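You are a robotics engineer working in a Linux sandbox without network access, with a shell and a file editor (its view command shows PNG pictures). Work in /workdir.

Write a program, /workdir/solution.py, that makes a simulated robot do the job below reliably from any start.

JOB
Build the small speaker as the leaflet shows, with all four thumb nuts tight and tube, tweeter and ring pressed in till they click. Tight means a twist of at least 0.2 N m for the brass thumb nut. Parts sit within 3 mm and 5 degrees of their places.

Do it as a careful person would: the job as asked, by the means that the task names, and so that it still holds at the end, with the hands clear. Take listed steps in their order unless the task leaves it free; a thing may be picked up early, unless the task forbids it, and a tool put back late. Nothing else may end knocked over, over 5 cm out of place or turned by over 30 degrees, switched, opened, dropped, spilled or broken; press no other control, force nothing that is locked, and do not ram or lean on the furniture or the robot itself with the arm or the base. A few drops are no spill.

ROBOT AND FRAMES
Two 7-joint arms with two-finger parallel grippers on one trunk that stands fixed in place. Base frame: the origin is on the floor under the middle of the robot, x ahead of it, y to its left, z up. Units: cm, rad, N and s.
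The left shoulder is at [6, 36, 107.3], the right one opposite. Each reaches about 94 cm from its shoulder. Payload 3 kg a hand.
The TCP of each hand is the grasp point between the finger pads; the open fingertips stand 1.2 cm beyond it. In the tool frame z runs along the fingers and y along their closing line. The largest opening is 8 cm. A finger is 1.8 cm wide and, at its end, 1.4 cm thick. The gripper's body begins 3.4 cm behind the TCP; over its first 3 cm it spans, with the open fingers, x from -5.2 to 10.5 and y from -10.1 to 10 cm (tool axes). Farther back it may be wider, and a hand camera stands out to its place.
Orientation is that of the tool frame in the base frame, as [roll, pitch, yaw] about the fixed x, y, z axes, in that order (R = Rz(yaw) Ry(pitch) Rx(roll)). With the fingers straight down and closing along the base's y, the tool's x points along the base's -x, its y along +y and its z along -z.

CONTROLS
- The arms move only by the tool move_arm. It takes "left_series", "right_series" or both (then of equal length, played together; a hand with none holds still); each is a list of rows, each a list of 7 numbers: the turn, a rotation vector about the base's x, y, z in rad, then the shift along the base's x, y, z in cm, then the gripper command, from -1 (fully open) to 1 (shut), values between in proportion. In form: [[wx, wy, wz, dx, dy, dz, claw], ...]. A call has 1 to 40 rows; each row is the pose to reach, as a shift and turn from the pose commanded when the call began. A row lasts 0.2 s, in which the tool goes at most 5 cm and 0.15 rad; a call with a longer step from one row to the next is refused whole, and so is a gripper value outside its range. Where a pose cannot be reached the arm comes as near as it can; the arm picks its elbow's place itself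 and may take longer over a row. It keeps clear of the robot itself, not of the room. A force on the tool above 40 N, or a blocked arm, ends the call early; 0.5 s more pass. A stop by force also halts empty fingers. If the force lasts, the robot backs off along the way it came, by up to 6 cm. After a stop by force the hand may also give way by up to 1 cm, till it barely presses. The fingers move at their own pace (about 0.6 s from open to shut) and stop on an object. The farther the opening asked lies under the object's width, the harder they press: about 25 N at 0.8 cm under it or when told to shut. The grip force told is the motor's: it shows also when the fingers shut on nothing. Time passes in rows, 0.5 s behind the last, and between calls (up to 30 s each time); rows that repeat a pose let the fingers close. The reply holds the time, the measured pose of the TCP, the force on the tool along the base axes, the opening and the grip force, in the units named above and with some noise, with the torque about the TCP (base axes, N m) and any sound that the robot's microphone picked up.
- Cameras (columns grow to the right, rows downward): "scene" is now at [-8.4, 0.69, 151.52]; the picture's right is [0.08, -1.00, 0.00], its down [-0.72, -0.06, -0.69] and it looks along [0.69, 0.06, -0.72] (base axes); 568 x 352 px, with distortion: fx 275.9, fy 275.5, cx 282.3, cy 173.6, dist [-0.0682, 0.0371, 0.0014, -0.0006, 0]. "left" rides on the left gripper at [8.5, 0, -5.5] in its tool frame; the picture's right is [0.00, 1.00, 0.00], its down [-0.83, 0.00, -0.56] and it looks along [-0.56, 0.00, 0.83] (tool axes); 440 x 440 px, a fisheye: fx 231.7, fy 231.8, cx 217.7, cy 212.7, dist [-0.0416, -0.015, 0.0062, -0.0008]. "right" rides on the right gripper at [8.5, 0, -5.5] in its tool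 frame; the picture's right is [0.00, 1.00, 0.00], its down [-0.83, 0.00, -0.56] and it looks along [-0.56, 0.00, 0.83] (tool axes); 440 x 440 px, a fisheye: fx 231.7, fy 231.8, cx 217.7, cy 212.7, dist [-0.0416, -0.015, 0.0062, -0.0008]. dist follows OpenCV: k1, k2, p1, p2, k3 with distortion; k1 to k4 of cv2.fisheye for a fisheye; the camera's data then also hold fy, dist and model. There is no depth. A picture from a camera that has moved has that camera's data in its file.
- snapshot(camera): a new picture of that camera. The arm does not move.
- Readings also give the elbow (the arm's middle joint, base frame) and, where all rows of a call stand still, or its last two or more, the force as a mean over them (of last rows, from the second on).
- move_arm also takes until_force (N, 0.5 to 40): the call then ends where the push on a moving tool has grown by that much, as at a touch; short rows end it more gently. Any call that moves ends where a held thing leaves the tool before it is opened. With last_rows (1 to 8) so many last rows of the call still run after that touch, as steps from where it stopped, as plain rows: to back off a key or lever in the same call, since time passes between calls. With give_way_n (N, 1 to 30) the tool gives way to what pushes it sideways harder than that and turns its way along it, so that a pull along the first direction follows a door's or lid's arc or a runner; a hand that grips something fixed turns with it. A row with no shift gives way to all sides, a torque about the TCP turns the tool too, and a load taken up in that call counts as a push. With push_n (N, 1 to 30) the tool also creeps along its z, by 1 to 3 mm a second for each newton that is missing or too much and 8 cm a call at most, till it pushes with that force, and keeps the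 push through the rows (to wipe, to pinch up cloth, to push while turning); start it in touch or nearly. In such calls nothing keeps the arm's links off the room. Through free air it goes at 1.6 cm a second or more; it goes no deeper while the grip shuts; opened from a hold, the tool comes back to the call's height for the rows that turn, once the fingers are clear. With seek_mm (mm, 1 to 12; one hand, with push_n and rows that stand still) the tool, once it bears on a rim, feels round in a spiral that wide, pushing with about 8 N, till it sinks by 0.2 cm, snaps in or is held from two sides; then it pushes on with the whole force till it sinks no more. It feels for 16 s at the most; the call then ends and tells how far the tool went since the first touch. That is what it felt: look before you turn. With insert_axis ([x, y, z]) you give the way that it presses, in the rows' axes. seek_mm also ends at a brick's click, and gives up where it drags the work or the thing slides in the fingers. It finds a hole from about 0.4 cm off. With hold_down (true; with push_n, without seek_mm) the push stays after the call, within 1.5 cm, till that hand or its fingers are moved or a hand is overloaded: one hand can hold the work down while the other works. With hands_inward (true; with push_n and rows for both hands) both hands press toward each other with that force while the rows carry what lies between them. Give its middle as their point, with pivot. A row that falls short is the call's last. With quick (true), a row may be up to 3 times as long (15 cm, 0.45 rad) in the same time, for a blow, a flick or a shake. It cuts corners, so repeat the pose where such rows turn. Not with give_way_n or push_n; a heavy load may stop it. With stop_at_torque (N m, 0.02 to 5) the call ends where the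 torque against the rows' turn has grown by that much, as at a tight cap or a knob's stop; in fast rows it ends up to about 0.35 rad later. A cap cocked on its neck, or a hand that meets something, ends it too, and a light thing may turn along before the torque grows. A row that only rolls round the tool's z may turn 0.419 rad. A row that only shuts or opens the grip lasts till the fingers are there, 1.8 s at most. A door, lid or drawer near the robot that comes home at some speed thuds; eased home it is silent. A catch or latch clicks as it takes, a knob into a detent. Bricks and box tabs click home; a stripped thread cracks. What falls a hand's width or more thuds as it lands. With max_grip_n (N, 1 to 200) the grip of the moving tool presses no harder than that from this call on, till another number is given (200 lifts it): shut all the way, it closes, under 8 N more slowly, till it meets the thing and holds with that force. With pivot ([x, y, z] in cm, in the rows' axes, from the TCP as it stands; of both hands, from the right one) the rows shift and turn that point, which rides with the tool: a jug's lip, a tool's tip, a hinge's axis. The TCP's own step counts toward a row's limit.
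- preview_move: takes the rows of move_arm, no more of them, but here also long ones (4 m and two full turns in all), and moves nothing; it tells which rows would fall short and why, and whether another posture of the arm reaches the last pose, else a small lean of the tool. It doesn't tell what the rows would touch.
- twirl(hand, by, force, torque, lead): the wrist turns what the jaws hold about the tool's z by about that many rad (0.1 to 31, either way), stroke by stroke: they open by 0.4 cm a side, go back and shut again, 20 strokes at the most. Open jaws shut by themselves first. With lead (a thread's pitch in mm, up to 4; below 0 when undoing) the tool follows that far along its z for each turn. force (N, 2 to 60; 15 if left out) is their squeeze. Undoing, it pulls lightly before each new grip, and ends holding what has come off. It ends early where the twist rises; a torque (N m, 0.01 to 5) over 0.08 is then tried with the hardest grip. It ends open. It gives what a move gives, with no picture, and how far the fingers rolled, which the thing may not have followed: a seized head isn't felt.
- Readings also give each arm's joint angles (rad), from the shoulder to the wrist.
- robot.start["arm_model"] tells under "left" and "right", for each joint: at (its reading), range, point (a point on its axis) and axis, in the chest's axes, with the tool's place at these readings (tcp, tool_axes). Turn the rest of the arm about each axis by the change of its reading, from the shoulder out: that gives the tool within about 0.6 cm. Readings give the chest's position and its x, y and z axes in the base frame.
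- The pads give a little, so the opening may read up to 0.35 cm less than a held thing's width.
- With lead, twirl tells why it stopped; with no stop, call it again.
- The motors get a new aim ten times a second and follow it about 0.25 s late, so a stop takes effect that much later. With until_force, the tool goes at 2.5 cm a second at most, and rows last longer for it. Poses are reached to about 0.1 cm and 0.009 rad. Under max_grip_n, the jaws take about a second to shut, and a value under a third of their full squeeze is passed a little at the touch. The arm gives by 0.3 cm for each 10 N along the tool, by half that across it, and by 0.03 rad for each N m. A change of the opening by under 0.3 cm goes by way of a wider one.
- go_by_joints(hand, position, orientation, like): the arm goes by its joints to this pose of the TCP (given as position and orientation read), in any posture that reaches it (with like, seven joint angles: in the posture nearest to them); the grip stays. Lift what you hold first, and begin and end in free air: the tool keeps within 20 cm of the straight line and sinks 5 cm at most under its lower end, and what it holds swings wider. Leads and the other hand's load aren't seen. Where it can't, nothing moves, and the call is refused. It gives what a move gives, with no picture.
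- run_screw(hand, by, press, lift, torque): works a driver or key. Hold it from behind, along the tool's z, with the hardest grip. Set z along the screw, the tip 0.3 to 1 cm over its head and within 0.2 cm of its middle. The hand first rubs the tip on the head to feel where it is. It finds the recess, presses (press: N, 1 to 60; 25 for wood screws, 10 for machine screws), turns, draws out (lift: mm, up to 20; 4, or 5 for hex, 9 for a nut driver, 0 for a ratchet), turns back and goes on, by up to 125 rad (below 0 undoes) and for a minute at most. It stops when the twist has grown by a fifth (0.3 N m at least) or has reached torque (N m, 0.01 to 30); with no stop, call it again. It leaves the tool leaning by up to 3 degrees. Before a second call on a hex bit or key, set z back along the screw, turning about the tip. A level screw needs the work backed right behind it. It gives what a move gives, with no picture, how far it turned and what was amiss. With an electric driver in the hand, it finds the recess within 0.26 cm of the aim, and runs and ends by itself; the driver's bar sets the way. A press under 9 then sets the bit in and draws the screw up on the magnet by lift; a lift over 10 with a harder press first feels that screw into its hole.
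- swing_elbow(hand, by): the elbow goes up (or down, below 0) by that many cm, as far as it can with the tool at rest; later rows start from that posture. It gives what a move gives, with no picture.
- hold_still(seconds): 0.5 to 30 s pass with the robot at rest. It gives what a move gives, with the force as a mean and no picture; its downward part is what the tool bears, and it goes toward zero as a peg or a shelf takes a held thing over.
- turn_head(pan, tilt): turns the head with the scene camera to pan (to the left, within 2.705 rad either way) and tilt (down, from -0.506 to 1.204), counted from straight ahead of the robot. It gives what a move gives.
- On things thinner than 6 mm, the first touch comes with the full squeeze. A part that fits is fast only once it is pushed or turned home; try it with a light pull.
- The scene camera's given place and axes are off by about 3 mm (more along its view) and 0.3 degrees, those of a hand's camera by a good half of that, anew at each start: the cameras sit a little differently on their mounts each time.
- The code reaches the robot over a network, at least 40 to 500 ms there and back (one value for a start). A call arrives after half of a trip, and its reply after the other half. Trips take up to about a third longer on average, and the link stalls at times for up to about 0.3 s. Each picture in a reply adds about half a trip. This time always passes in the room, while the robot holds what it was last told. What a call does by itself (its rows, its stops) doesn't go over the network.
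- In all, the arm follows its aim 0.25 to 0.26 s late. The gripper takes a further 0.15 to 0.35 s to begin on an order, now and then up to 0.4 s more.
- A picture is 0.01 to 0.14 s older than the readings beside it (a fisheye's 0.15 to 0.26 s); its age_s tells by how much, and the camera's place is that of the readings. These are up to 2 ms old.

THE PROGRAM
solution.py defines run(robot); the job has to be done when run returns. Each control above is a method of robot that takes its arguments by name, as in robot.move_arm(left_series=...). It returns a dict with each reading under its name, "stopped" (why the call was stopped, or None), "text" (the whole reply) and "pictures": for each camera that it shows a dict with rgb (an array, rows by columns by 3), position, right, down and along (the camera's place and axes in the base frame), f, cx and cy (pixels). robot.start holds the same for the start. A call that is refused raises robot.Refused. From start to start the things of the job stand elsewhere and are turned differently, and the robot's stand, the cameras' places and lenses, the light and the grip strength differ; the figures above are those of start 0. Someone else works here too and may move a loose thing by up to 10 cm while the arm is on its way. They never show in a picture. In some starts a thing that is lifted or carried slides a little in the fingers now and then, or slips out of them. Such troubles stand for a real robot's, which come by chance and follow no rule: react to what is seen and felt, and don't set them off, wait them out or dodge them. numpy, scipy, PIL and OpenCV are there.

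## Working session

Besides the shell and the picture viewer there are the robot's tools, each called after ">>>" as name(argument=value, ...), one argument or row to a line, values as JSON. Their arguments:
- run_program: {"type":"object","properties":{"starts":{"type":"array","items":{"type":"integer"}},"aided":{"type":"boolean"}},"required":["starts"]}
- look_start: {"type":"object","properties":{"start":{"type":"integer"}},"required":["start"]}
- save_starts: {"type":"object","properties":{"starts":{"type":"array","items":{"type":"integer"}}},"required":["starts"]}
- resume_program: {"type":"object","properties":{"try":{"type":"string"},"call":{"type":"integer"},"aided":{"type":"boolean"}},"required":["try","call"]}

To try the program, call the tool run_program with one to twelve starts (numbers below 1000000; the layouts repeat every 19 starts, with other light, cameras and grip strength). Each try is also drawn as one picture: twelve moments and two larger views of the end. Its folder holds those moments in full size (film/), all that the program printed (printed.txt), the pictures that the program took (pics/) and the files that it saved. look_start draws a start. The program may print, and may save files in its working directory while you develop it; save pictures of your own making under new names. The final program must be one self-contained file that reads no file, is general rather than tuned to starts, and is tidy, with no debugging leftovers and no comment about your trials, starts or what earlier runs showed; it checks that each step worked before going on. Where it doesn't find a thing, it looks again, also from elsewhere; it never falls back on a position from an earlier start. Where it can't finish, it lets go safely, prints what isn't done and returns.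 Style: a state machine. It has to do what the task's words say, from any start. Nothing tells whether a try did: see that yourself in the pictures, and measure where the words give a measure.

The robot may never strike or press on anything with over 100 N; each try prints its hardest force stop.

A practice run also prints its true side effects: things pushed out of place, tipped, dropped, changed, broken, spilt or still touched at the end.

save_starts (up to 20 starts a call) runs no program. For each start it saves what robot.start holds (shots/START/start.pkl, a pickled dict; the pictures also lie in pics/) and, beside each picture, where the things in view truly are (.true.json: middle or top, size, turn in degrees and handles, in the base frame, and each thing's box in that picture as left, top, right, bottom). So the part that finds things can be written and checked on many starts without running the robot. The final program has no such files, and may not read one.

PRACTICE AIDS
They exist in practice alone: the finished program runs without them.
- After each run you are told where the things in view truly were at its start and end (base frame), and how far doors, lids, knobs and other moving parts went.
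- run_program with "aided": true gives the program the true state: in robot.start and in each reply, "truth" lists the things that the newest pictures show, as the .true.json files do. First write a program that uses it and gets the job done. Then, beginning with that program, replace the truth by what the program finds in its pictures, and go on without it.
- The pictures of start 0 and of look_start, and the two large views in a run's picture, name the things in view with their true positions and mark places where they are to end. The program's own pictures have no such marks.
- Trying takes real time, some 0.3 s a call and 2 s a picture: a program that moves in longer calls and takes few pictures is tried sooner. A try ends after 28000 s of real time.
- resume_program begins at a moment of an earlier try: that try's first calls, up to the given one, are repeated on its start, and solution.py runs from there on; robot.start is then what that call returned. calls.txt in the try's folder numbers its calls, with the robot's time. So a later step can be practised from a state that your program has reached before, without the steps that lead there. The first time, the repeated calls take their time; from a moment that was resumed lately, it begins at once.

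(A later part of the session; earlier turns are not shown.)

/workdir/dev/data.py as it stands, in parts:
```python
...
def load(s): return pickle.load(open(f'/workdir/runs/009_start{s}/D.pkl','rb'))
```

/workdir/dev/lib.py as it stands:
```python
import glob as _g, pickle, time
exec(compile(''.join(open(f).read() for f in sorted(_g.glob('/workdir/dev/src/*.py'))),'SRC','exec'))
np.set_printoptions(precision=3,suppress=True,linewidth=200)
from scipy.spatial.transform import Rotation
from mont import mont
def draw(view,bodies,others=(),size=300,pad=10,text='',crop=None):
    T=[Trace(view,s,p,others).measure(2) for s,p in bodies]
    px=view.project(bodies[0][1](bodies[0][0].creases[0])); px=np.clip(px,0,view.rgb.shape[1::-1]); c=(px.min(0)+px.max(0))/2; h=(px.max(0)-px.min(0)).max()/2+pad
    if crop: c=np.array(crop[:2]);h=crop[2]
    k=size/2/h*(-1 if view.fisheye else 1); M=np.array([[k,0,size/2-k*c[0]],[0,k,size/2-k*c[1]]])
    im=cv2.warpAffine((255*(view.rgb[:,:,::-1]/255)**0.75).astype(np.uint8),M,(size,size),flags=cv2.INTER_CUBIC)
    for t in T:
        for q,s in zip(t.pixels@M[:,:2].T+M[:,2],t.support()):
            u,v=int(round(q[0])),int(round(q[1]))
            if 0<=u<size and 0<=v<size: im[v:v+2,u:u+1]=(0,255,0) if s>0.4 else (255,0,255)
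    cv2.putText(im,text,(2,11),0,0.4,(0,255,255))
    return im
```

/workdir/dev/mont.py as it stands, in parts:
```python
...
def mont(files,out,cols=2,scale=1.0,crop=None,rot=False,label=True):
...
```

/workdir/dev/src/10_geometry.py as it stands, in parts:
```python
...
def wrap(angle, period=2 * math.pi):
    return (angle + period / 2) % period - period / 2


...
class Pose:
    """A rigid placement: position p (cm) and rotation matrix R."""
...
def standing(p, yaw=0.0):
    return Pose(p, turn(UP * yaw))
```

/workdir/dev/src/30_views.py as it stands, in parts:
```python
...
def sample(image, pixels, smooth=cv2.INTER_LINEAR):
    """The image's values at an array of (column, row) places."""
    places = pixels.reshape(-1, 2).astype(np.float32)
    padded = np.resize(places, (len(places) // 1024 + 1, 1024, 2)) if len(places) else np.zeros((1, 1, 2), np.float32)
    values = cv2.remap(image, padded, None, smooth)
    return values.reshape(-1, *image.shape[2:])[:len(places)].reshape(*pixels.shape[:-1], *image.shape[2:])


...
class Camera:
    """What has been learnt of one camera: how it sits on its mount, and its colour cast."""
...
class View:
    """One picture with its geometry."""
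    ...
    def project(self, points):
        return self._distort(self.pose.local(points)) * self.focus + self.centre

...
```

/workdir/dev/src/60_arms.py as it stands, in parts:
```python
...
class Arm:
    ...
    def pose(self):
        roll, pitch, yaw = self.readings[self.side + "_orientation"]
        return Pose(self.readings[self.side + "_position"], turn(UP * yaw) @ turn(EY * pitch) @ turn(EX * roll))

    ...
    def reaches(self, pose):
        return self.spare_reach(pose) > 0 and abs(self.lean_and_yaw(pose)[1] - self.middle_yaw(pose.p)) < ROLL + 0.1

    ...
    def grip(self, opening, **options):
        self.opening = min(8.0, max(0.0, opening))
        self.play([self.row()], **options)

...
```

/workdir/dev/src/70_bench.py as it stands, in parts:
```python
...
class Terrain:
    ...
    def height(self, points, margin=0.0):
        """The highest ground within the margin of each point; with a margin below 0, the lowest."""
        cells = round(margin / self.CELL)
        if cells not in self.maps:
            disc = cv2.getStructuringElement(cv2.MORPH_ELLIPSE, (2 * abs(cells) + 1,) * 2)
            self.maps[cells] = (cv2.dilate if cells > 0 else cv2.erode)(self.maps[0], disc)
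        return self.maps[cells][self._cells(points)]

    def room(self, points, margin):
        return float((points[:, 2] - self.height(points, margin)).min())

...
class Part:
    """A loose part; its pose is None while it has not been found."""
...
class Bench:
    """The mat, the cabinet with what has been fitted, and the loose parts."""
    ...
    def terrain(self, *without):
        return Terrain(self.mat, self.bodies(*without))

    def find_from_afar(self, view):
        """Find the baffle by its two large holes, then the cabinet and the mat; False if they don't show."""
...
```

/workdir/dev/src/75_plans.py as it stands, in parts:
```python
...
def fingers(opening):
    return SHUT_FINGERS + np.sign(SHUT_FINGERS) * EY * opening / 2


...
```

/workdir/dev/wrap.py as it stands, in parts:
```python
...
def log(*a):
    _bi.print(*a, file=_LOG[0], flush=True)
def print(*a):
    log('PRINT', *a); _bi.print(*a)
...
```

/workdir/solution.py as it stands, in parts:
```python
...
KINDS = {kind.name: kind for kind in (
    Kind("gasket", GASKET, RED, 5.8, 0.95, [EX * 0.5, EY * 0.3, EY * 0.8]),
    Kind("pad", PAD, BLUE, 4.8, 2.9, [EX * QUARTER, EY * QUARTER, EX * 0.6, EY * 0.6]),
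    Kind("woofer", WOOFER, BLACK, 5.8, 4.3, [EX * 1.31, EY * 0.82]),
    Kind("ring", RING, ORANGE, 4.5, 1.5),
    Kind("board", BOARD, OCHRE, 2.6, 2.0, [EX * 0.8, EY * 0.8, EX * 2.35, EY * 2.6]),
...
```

```bash
sleep 570; cd /tmp/fake; for i in $(seq 0 18); do cat out$i.txt | uniq -c | cut -c5-200; done
```

```text
  1 -- 0
 11 left woofer: the woofer cannot be gripped as it lies
  1 Not done: left woofer, right woofer, right front nut, right rear nut, left front nut, left rear nut, tube, tweeter, ring
  1 t 358 calls 206 pics 65 cpu 36 mem 221
  1 0 warn [] loose ['small woofer', 'small woofer', 'brass thumb nut', 'brass thumb nut', 'brass thumb nut', 'brass thumb nut', 'dome tweeter', 'waveguide ring', 'bass tube']
  1 -- 1
  3 board: the part does not go down into its place
 11 baffle: the baffle cannot be gripped as it lies
  1 Not done: baffle, right gasket, left gasket, left woofer, right woofer, right front nut, right rear nut, left front nut, left rear nut, tube, tweeter, ring
  1 t 406 calls 237 pics 64 cpu 42 mem 220
  1 1 warn [] loose ['speaker baffle', 'fibre gasket', 'small woofer', 'fibre gasket', 'small woofer', 'brass thumb nut', 'brass thumb nut', 'brass thumb nut', 'brass thumb nut', 'dome tweeter', '
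  1 -- 2
 11 baffle: the baffle cannot be gripped as it lies
  1 Not done: baffle, right gasket, left gasket, left woofer, right woofer, right front nut, right rear nut, left front nut, left rear nut, tube, tweeter, ring
  1 t 361 calls 199 pics 58 cpu 38 mem 219
  1 2 warn [] loose ['speaker baffle', 'fibre gasket', 'small woofer', 'fibre gasket', 'small woofer', 'brass thumb nut', 'brass thumb nut', 'brass thumb nut', 'brass thumb nut', 'dome tweeter', '
  1 -- 3
 11 board: the board has been taken up too often
  1 Not done: board, left pad, right pad, baffle, right gasket, left gasket, left woofer, right woofer, right front nut, right rear nut, left front nut, left rear nut, tube, tweeter, ring
  1 t 408 calls 246 pics 73 cpu 55 mem 220
  1 3 warn [] loose ['crossover board', 'speaker baffle', 'damping pad', 'fibre gasket', 'small woofer', 'damping pad', 'fibre gasket', 'small woofer', 'brass thumb nut', 'brass thumb nut', 'brass
  1 -- 4
  3 left woofer: the part does not go down into its place
  3 right woofer: the part does not go down into its place
  1 The speaker is built.
  1 t 1057 calls 529 pics 102 cpu 77 mem 219
  1 4 warn [] loose []
  1 -- 5
 11 board: the board has been taken up too often
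  1 Not done: board, left pad, right pad, baffle, right gasket, left gasket, left woofer, right woofer, right front nut, right rear nut, left front nut, left rear nut, tube, tweeter, ring
  1 t 381 calls 237 pics 73 cpu 59 mem 220
  1 5 warn [] loose ['crossover board', 'speaker baffle', 'damping pad', 'fibre gasket', 'small woofer', 'damping pad', 'fibre gasket', 'small woofer', 'brass thumb nut', 'brass thumb nut', 'brass
  1 -- 6
 11 board: the board has been taken up too often
  1 Not done: board, left pad, right pad, baffle, right gasket, left gasket, left woofer, right woofer, right front nut, right rear nut, left front nut, left rear nut, tube, tweeter, ring
  1 t 382 calls 237 pics 73 cpu 56 mem 220
  1 6 warn [] loose ['crossover board', 'speaker baffle', 'damping pad', 'fibre gasket', 'small woofer', 'damping pad', 'fibre gasket', 'small woofer', 'brass thumb nut', 'brass thumb nut', 'brass
  1 -- 7
 11 left gasket: the gasket cannot be gripped as it lies
  1 Not done: left gasket, left woofer, right woofer, right front nut, right rear nut, left front nut, left rear nut, tube, tweeter, ring
  1 t 321 calls 184 pics 61 cpu 34 mem 217
  1 7 warn [] loose ['fibre gasket', 'small woofer', 'small woofer', 'brass thumb nut', 'brass thumb nut', 'brass thumb nut', 'brass thumb nut', 'dome tweeter', 'waveguide ring', 'bass tube']
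  1 -- 8
 11 baffle: the baffle cannot be gripped as it lies
  1 Not done: baffle, right gasket, left gasket, left woofer, right woofer, right front nut, right rear nut, left front nut, left rear nut, tube, tweeter, ring
  1 t 319 calls 182 pics 55 cpu 27 mem 219
  1 8 warn [] loose ['speaker baffle', 'fibre gasket', 'small woofer', 'fibre gasket', 'small woofer', 'brass thumb nut', 'brass thumb nut', 'brass thumb nut', 'brass thumb nut', 'dome tweeter', '
  1 -- 9
  3 right woofer: the part does not go down into its place
  1 The speaker is built.
  1 t 937 calls 456 pics 89 cpu 53 mem 218
  1 9 warn [] loose []
  1 -- 10
 11 baffle: the baffle cannot be gripped as it lies
  1 Not done: baffle, right gasket, left gasket, left woofer, right woofer, right front nut, right rear nut, left front nut, left rear nut, tube, tweeter, ring
  1 t 320 calls 182 pics 55 cpu 28 mem 220
  1 10 warn [] loose ['speaker baffle', 'fibre gasket', 'small woofer', 'fibre gasket', 'small woofer', 'brass thumb nut', 'brass thumb nut', 'brass thumb nut', 'brass thumb nut', 'dome tweeter', 
  1 -- 11
 11 right gasket: the gasket cannot be gripped as it lies
  1 Not done: right gasket, left gasket, left woofer, right woofer, right front nut, right rear nut, left front nut, left rear nut, tube, tweeter, ring
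  1 t 290 calls 166 pics 57 cpu 27 mem 221
  1 11 warn [] loose ['fibre gasket', 'small woofer', 'fibre gasket', 'small woofer', 'brass thumb nut', 'brass thumb nut', 'brass thumb nut', 'brass thumb nut', 'dome tweeter', 'waveguide ring', 
  1 -- 12
 11 right pad: the pad cannot be gripped as it lies
  1 Not done: right pad, baffle, right gasket, left gasket, left woofer, right woofer, right front nut, right rear nut, left front nut, left rear nut, tube, tweeter, ring
  1 t 268 calls 153 pics 51 cpu 27 mem 221
  1 12 warn [] loose ['speaker baffle', 'fibre gasket', 'small woofer', 'damping pad', 'fibre gasket', 'small woofer', 'brass thumb nut', 'brass thumb nut', 'brass thumb nut', 'brass thumb nut', '
  1 -- 13
  3 right woofer: the part does not go down into its place
  1 The speaker is built.
  1 t 1073 calls 533 pics 108 cpu 79 mem 220
  1 13 warn [] loose []
  1 -- 14
  1 left pad: the part does not sit in its place
 10 left pad: the pad cannot be gripped as it lies
  1 Not done: left pad, right pad, baffle, right gasket, left gasket, left woofer, right woofer, right front nut, right rear nut, left front nut, left rear nut, tube, tweeter, ring
  1 t 236 calls 134 pics 50 cpu 32 mem 222
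  1 14 warn [] loose ['speaker baffle', 'damping pad', 'fibre gasket', 'small woofer', 'damping pad', 'fibre gasket', 'small woofer', 'brass thumb nut', 'brass thumb nut', 'brass thumb nut', 'bras
  1 -- 15
 11 baffle: the baffle cannot be gripped as it lies
  1 Not done: baffle, right gasket, left gasket, left woofer, right woofer, right front nut, right rear nut, left front nut, left rear nut, tube, tweeter, ring
  1 t 355 calls 200 pics 59 cpu 37 mem 220
  1 15 warn [] loose ['speaker baffle', 'fibre gasket', 'small woofer', 'fibre gasket', 'small woofer', 'brass thumb nut', 'brass thumb nut', 'brass thumb nut', 'brass thumb nut', 'dome tweeter', 
  1 -- 16
 11 left woofer: the woofer cannot be gripped as it lies
  1 Not done: left woofer, right woofer, right front nut, right rear nut, left front nut, left rear nut, tube, tweeter, ring
  1 t 355 calls 206 pics 65 cpu 35 mem 221
  1 16 warn [] loose ['small woofer', 'small woofer', 'brass thumb nut', 'brass thumb nut', 'brass thumb nut', 'brass thumb nut', 'dome tweeter', 'waveguide ring', 'bass tube']
  1 -- 17
 11 baffle: the baffle cannot be gripped as it lies
  1 Not done: baffle, right gasket, left gasket, left woofer, right woofer, right front nut, right rear nut, left front nut, left rear nut, tube, tweeter, ring
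  1 t 341 calls 195 pics 58 cpu 34 mem 219
  1 17 warn [] loose ['speaker baffle', 'fibre gasket', 'small woofer', 'fibre gasket', 'small woofer', 'brass thumb nut', 'brass thumb nut', 'brass thumb nut', 'brass thumb nut', 'dome tweeter', 
  1 -- 18
 11 baffle: the baffle cannot be gripped as it lies
  1 Not done: baffle, right gasket, left gasket, left woofer, right woofer, right front nut, right rear nut, left front nut, left rear nut, tube, tweeter, ring
  1 t 320 calls 183 pics 55 cpu 29 mem 218
  1 18 warn [] loose ['speaker baffle', 'fibre gasket', 'small woofer', 'fibre gasket', 'small woofer', 'brass thumb nut', 'brass thumb nut', 'brass thumb nut', 'brass thumb nut', 'dome tweeter', 
```

```bash
cd /tmp/fake; for i in 0 1 7 8 11 12 14 16; do echo "--- $i"; grep -v '^   [0-9]' $i/log.txt | grep -m1 -B7 'cannot be' | cut -c1-150; grep shift $i/log.txt; done; echo; grep -v '^   [0-9]' 6/log.txt | sed -n '20,62p' | cut -c1-150
```

```text
--- 0
   !! touch speaker baffle
== check [left gasket] t257 cpu24
      cab True cabinet [76.51  7.3  73.77] yaw-0 tilt0.0 ERR [ 0.01  0.   -0.03] tilt 0 dyaw -0
== choose [left gasket] t260 cpu24
== locate [left woofer] t260 cpu24
      grasp left [77.95 28.92 78.41] lean,yaw -0.16 -0.01 0.06 open 7.6 direct True cost 0.77
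      sight True woofer [77.99 28.79 73.77] yaw3 tilt0.0 ERR [-0.01 -0.01 -0.03] tilt 0 dyaw -0
PRINT left woofer: the woofer cannot be gripped as it lies
--- 1
== lay_in [right pad] t266 cpu29
   !! touch open speaker cabinet
== check [right pad] t270 cpu29
      cab True cabinet [77.02 -4.68 73.78] yaw0 tilt0.0 ERR [ 0.02  0.02 -0.02] tilt 0 dyaw 0
== choose [right pad] t273 cpu29
== locate [baffle] t273 cpu29
      sight True baffle [64.02 -7.69 74.47] yaw-0 tilt0.1 ERR [ 0.01  0.01 -0.03] tilt 0 dyaw -0
PRINT baffle: the baffle cannot be gripped as it lies
      shift [-4.5  3.   0. ]
--- 7
== insert [right gasket] t211 cpu24
   !! touch speaker baffle
== check [right gasket] t215 cpu24
      cab True cabinet [71.5  -2.7  73.77] yaw0 tilt0.0 ERR [ 0.01  0.   -0.03] tilt 0 dyaw 0
== choose [right gasket] t218 cpu24
== locate [left gasket] t218 cpu24
      sight True gasket [72.51 29.8  74.46] yaw0 tilt0.2 ERR [ 0.01  0.   -0.03] tilt 0 dyaw 0
PRINT left gasket: the gasket cannot be gripped as it lies
--- 8
== lay_in [right pad] t179 cpu16
   !! touch open speaker cabinet
== check [right pad] t183 cpu16
      cab True cabinet [73.21 -2.29 73.78] yaw0 tilt0.0 ERR [ 0.02  0.01 -0.02] tilt 0 dyaw 0
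== choose [right pad] t187 cpu17
== locate [baffle] t187 cpu17
      sight True baffle [60.22 -2.5  74.47] yaw0 tilt0.2 ERR [ 0.01  0.   -0.03] tilt 0 dyaw 0
PRINT baffle: the baffle cannot be gripped as it lies
      shift [-4.5  0.   0. ]
--- 11
      cab True cabinet [71.53 -7.7  73.78] yaw-0 tilt0.1 ERR [ 0.04  0.   -0.02] tilt 0 dyaw -0
== insert [baffle] t182 cpu17
== check [baffle] t187 cpu17
      cab True cabinet [71.48 -7.71 73.78] yaw0 tilt0.1 ERR [-0.02 -0.01 -0.02] tilt 0 dyaw 0
== choose [baffle] t190 cpu17
== locate [right gasket] t190 cpu17
      sight True gasket [ 72.51 -40.19  74.47] yaw0 tilt0.3 ERR [ 0.01  0.01 -0.02] tilt 0 dyaw 0
PRINT right gasket: the gasket cannot be gripped as it lies
--- 12
== lay_in [left pad] t142 cpu15
   !! touch open speaker cabinet
== check [left pad] t145 cpu15
      cab True cabinet [77.01  3.3  73.77] yaw-0 tilt0.1 ERR [ 0.02  0.   -0.03] tilt 0 dyaw -0
== choose [left pad] t149 cpu15
== locate [right pad] t149 cpu15
      sight True pad [ 75.59 -16.38  73.77] yaw1 tilt0.0 ERR [-0.01  0.02 -0.03] tilt 0 dyaw -0
PRINT right pad: the pad cannot be gripped as it lies
      shift [-4.5  1.   0. ]
--- 14
      cab True cabinet [71.5   2.3  73.78] yaw-0 tilt0.1 ERR [ 0.   -0.   -0.02] tilt 0 dyaw -0
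      sight True pad [71.45 11.18 74.97] yaw5 tilt0.0 ERR [-0.01  0.01 -0.03] tilt 0 dyaw 0
PRINT left pad: the part does not sit in its place
== recover [left pad] t144 cpu19
== choose [left pad] t146 cpu19
== locate [left pad] t146 cpu19
      sight True pad [71.45 11.16 74.97] yaw5 tilt0.0 ERR [-0.01 -0.01 -0.03] tilt 0 dyaw -0
PRINT left pad: the pad cannot be gripped as it lies
--- 16
   !! touch speaker baffle
== check [left gasket] t254 cpu25
      cab True cabinet [76.21  5.5  73.77] yaw-1 tilt0.1 ERR [ 0.02  0.   -0.03] tilt 0 dyaw -0
== choose [left gasket] t257 cpu25
== locate [left woofer] t257 cpu25
      grasp left [77.86 27.12 78.4 ] lean,yaw -0.16 -0.0 0.04 open 7.6 direct True cost 1.02
      sight True woofer [77.9  26.99 73.78] yaw2 tilt0.0 ERR [-0.   -0.01 -0.02] tilt 0 dyaw 0
PRINT left woofer: the woofer cannot be gripped as it lies

== choose [] t77 cpu9
      shift [-4.5 -1.   0. ]
== slide_cabinet [board] t77 cpu10
      cab True cabinet [81.51 -2.7  73.77] yaw-0 tilt0.0 ERR [ 0.01 -0.   -0.03] tilt 0 dyaw -0
      cab True cabinet [77.02 -3.7  73.77] yaw-0 tilt0.0 ERR [ 0.02  0.   -0.03] tilt 0 dyaw -0
== choose [board] t94 cpu11
== locate [board] t94 cpu11
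      grasp left [60.89 30.81 75.94] lean,yaw -0.0 -0.01 -0.11 open 4.4 direct False cost 3.02
      sight True board [60.9  30.8  73.76] yaw16 tilt0.0 ERR [ 0.   -0.   -0.04] tilt 0 dyaw 0
      grasp left [60.9  30.8  75.96] lean,yaw 0.0 -0.0 -0.11 open 4.4 direct False cost 3.02
== pick [board] t106 cpu12
== set_down [board] t112 cpu13
      load board [60.91 30.8  75.76] yaw16 tilt0.0 ERR [ 0.02  0.   -0.04] tilt 0 dyaw 0 held [-0.01  0.    2.2 ] [-0.  0. -1.]
== choose [board] t119 cpu14
== locate [board] t119 cpu14
      grasp left [63.89 26.79 75.97] lean,yaw -0.0 0.0 0.0 open 4.4 direct False cost 3.05
      sight True board [63.87 26.79 73.76] yaw-0 tilt0.0 ERR [ 0.    0.   -0.03] tilt 0 dyaw -0
      grasp left [63.87 26.79 75.96] lean,yaw 0.0 -0.0 -0.0 open 4.4 direct False cost 3.05
== pick [board] t126 cpu16
== set_down [board] t132 cpu16
      load board [63.88 26.79 75.76] yaw-0 tilt0.0 ERR [ 0.01 -0.   -0.03] tilt 0 dyaw -0 held [-0.01 -0.    2.2 ] [-0.  0. -1.]
== choose [board] t138 cpu17
== locate [board] t138 cpu17
      grasp left [63.87 26.79 75.97] lean,yaw -0.0 0.0 -0.0 open 4.4 direct False cost 3.05
      sight True board [63.87 26.79 73.76] yaw0 tilt0.0 ERR [-0.    0.   -0.03] tilt 0 dyaw -0
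      grasp left [63.87 26.79 75.96] lean,yaw 0.0 -0.0 0.0 open 4.4 direct False cost 3.05
== pick [board] t144 cpu19
== set_down [board] t150 cpu19
      load board [63.88 26.79 75.76] yaw0 tilt0.0 ERR [ 0.01 -0.   -0.03] tilt 0 dyaw -0 held [-0.01 -0.    2.2 ] [-0.  0. -1.]
== choose [board] t157 cpu21
== locate [board] t157 cpu21
      grasp left [63.88 26.79 75.97] lean,yaw -0.0 0.0 0.0 open 4.4 direct False cost 3.05
      sight True board [63.86 26.79 73.76] yaw0 tilt0.0 ERR [ 0.   -0.   -0.03] tilt 0 dyaw 0
      grasp left [63.86 26.79 75.96] lean,yaw 0.0 -0.0 0.0 open 4.4 direct False cost 3.05
== pick [board] t163 cpu22
== set_down [board] t169 cpu22
      load board [63.87 26.78 75.76] yaw0 tilt0.0 ERR [ 0.01 -0.01 -0.03] tilt 0 dyaw -0 held [-0.01  0.    2.2 ] [-0.  0. -1.]
== choose [board] t176 cpu24
== locate [board] t176 cpu24
      grasp left [63.87 26.78 75.97] lean,yaw -0.0 0.0 0.0 open 4.4 direct False cost 3.05
      sight True board [63.87 26.79 73.76] yaw-0 tilt0.0 ERR [-0.   -0.   -0.03] tilt 0 dyaw -0
      grasp left [63.87 26.79 75.96] lean,yaw 0.0 -0.0 -0.0 open 4.4 direct False cost 3.05
== pick [board] t182 cpu25
```

```bash
cd /workdir/dev; export OMP_NUM_THREADS=1 OPENBLAS_NUM_THREADS=1
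python - <<'E'
from parts import *
L=[]
for s in [0,20,41,101,121,166]:
    D=load(s); v=View(D[0],Camera()); b=Bench(); b.find_from_afar(v)
    g=np.stack(np.meshgrid(np.arange(45,-40,-0.3),np.arange(75,-75,-0.3),[-0.8],indexing='ij'),-1)[:,:,0]
    im=sample(v.rgb,v.project(b.mat(g)))[:,:,::-1].copy()
    for x in range(-40,41,10):
        for y in range(-70,71,10): cv2.circle(im,(int((75-y)/0.3),int((45-x)/0.3)),1,(0,255,255),-1)
    L.append(im)
mont(L,'/tmp/m.png',2)
E
```

```text
(no output)
```

View /tmp/m.png

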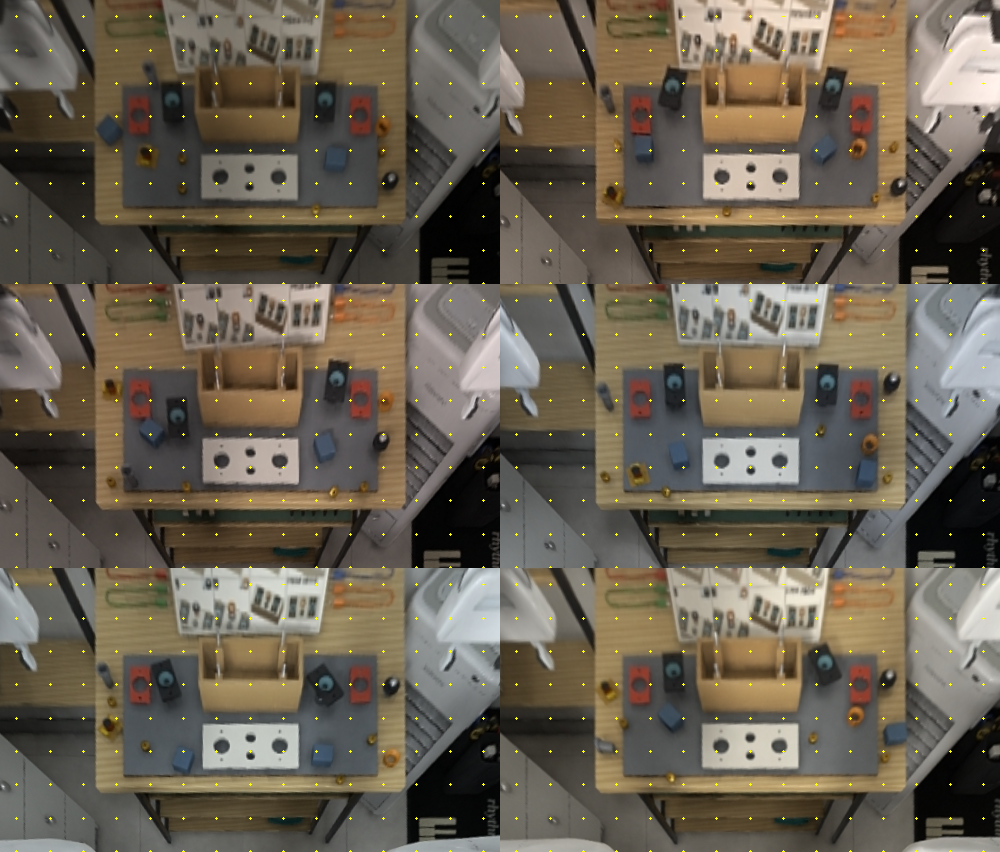

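```bash
cd /workdir/dev; export OMP_NUM_THREADS=1 OPENBLAS_NUM_THREADS=1; cat > rec.py <<'E'
"""Load what wrap.py recorded: R=records(folder); job,view=restore(R,pic)"""
from lib import *
def records(d):
    R={}
    with open(d+'/rec.pkl','rb') as f:
        while True:
            try: r=pickle.load(f); R[r['pic']]=r
            except Exception: return R
def P_(x): return None if x is None else Pose(*x)
class _Rob: start={}
def restore(R,pic):
    r=R[pic]; j=Job(_Rob()); b=j.bench; b.mat=P_(r['mat']); b.cabinet=P_(r['cabinet'])
    for s,d in zip(b.steps,r['done']): s.done=d
    b.parts=[]
    for n,p in r['parts']: q=Part(KINDS[n]); q.pose=P_(p); b.parts.append(q)
    j.part=None if r['part'] is None else b.parts[r['part']]; j.step=next((s for s in b.steps if not s.done),None)
    for a in j.arms:
        d=r['arms'][a.side]; a.camera.seat=P_(d['seat']); a.camera.white=d['white']; P=P_(d['pose']); Rm=P.R
        j.readings.update({a.side+'_position':P.p,a.side+'_orientation':[math.atan2(Rm[2,1],Rm[2,2]),-math.asin(Rm[2,0]),P.yaw],a.side+'_finger_gap':d['gap']})
        if d['held']: a.held=P_(d['held']); a.load=j.part
        if a.side==r['arm']: j.arm=a
    return j
def view(R,pic,j):
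    r=R[pic]; p=dict(r['picture'],rgb=cv2.imdecode(r['png'],1))
    if r['cam']=='scene': return View(p,Camera())
    return View(p,[a for a in j.arms if a.side==r['cam']][0].camera,r['arms'][r['cam']]['gap'])
def truth(R,pic,name): return [t for t in R[pic]['truth'] or [] if name in t['name'].split()]
E
python - <<'E'
from rec import *
for n in (7,11,12):
    R=records(f'/tmp/fake/{n}'); j=restore(R,max(R)); p=j.part; T=j.bench.terrain(p); a=j.arm
    print(n,p.kind.name,p.pose.p)
    for spin in (0,math.pi):
        G=p.pose@p.kind.grip@standing([0,0,0],spin); o=p.kind.width+0.85
        F=G(fingers(o)); B=G(HAND_BODY)
        print(a.reaches(G),'fing',T.room(F,0.25),'body',T.room(B,0.5),HAND_BODY[np.argmin(B[:,2]-T.height(B,0.5))],fingers(o)[np.argmin(F[:,2]-T.height(F,0.25))])
E
grep -v '^   [0-9]' /tmp/fake/14/log.txt | grep -A16 'locate .left pad' | head -30 | cut -c1-160
```

```text
7 gasket [72.512 29.804 74.462]
True fing -3.709318814989416 body 0.6874210629716515 [ 0.85  -6.911 -3.4  ] [-0.9  -4.73  1.2 ]
True fing -3.709318814989416 body 0.6874210629716515 [-0.85   6.911 -3.4  ] [0.9  4.73 1.2 ]
11 gasket [ 72.508 -40.192  74.47 ]
True fing -3.6675349133360413 body 0.7251685966205912 [ 1.7    7.974 -3.4  ] [0.9  4.73 1.2 ]
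True fing -3.6675349133360413 body 0.7251685966205912 [-1.7   -7.974 -3.4  ] [-0.9  -4.73  1.2 ]
12 pad [ 75.591 -16.381  73.77 ]
True fing -3.612600927615702 body -1.7134648138927275 [ 1.7    5.847 -3.4  ] [ 1.05  5.33 -1.5 ]
True fing -3.612600927615702 body -1.7134648138927275 [-1.7   -5.847 -3.4  ] [-1.05 -5.33 -1.5 ]
== locate [left pad] t106 cpu13
      grasp left [62.51 25.67 76.61] lean,yaw -0.19 0.22 0.75 open 6.6 direct False cost 3.77
      sight True pad [62.3  25.49 73.78] yaw43 tilt0.0 ERR [-0.   -0.01 -0.02] tilt 0 dyaw -0
      grasp left [62.22 25.58 76.67] lean,yaw -0.11 -0.1 0.75 open 6.6 direct True cost 0.84
      sight True pad [62.3  25.49 73.78] yaw43 tilt0.0 ERR [-0.   -0.01 -0.02] tilt 0 dyaw -0
      grasp left [62.22 25.58 76.67] lean,yaw -0.11 -0.1 0.75 open 6.6 direct True cost 0.84
== pick [left pad] t116 cpu15
== carry [left pad] t122 cpu15
      load pad [71.52 10.8  83.28] yaw-4 tilt0.7 ERR [ 0.   -0.2  -0.03] tilt 9 dyaw -4 held [-0.02 -0.01  2.9 ] [ 0.01 -0.01 -1.  ]
      cab True cabinet [71.5   2.29 73.78] yaw-0 tilt0.0 ERR [ 0.   -0.   -0.02] tilt 0 dyaw -0
      load pad [71.51 10.79 83.29] yaw-0 tilt0.1 ERR [ 0.02 -0.21 -0.02] tilt 8 dyaw -5 held [-0.02 -0.02  2.9 ] [ 0.01 -0.01 -1.  ]
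      cab True cabinet [71.5   2.3  73.78] yaw-0 tilt0.1 ERR [ 0.   -0.   -0.02] tilt 0 dyaw -0
== lay_in [left pad] t133 cpu18
   !! touch open speaker cabinet
== check [left pad] t137 cpu18
      cab True cabinet [71.51  2.3  73.78] yaw-0 tilt0.1 ERR [ 0.01  0.   -0.02] tilt 0 dyaw -0
      cab True cabinet [71.5   2.3  73.78] yaw-0 tilt0.1 ERR [ 0.   -0.   -0.02] tilt 0 dyaw -0
--
== locate [left pad] t146 cpu19
      sight True pad [71.45 11.16 74.97] yaw5 tilt0.0 ERR [-0.01 -0.01 -0.03] tilt 0 dyaw -0
PRINT left pad: the pad cannot be gripped as it lies
== recover [left pad] t153 cpu21
== choose [left pad] t155 cpu21
== locate [left pad] t155 cpu21
      sight True pad [71.45 11.16 74.98] yaw5 tilt0.0 ERR [-0.01 -0.01 -0.02] tilt 0 dyaw -0
PRINT left pad: the pad cannot be gripped as it lies
== recover [left pad] t162 cpu22
== choose [left pad] t164 cpu22
== locate [left pad] t164 cpu22
      sight True pad [71.45 11.16 74.97] yaw5 tilt0.0 ERR [-0.01 -0.01 -0.03] tilt 0 dyaw -0
```

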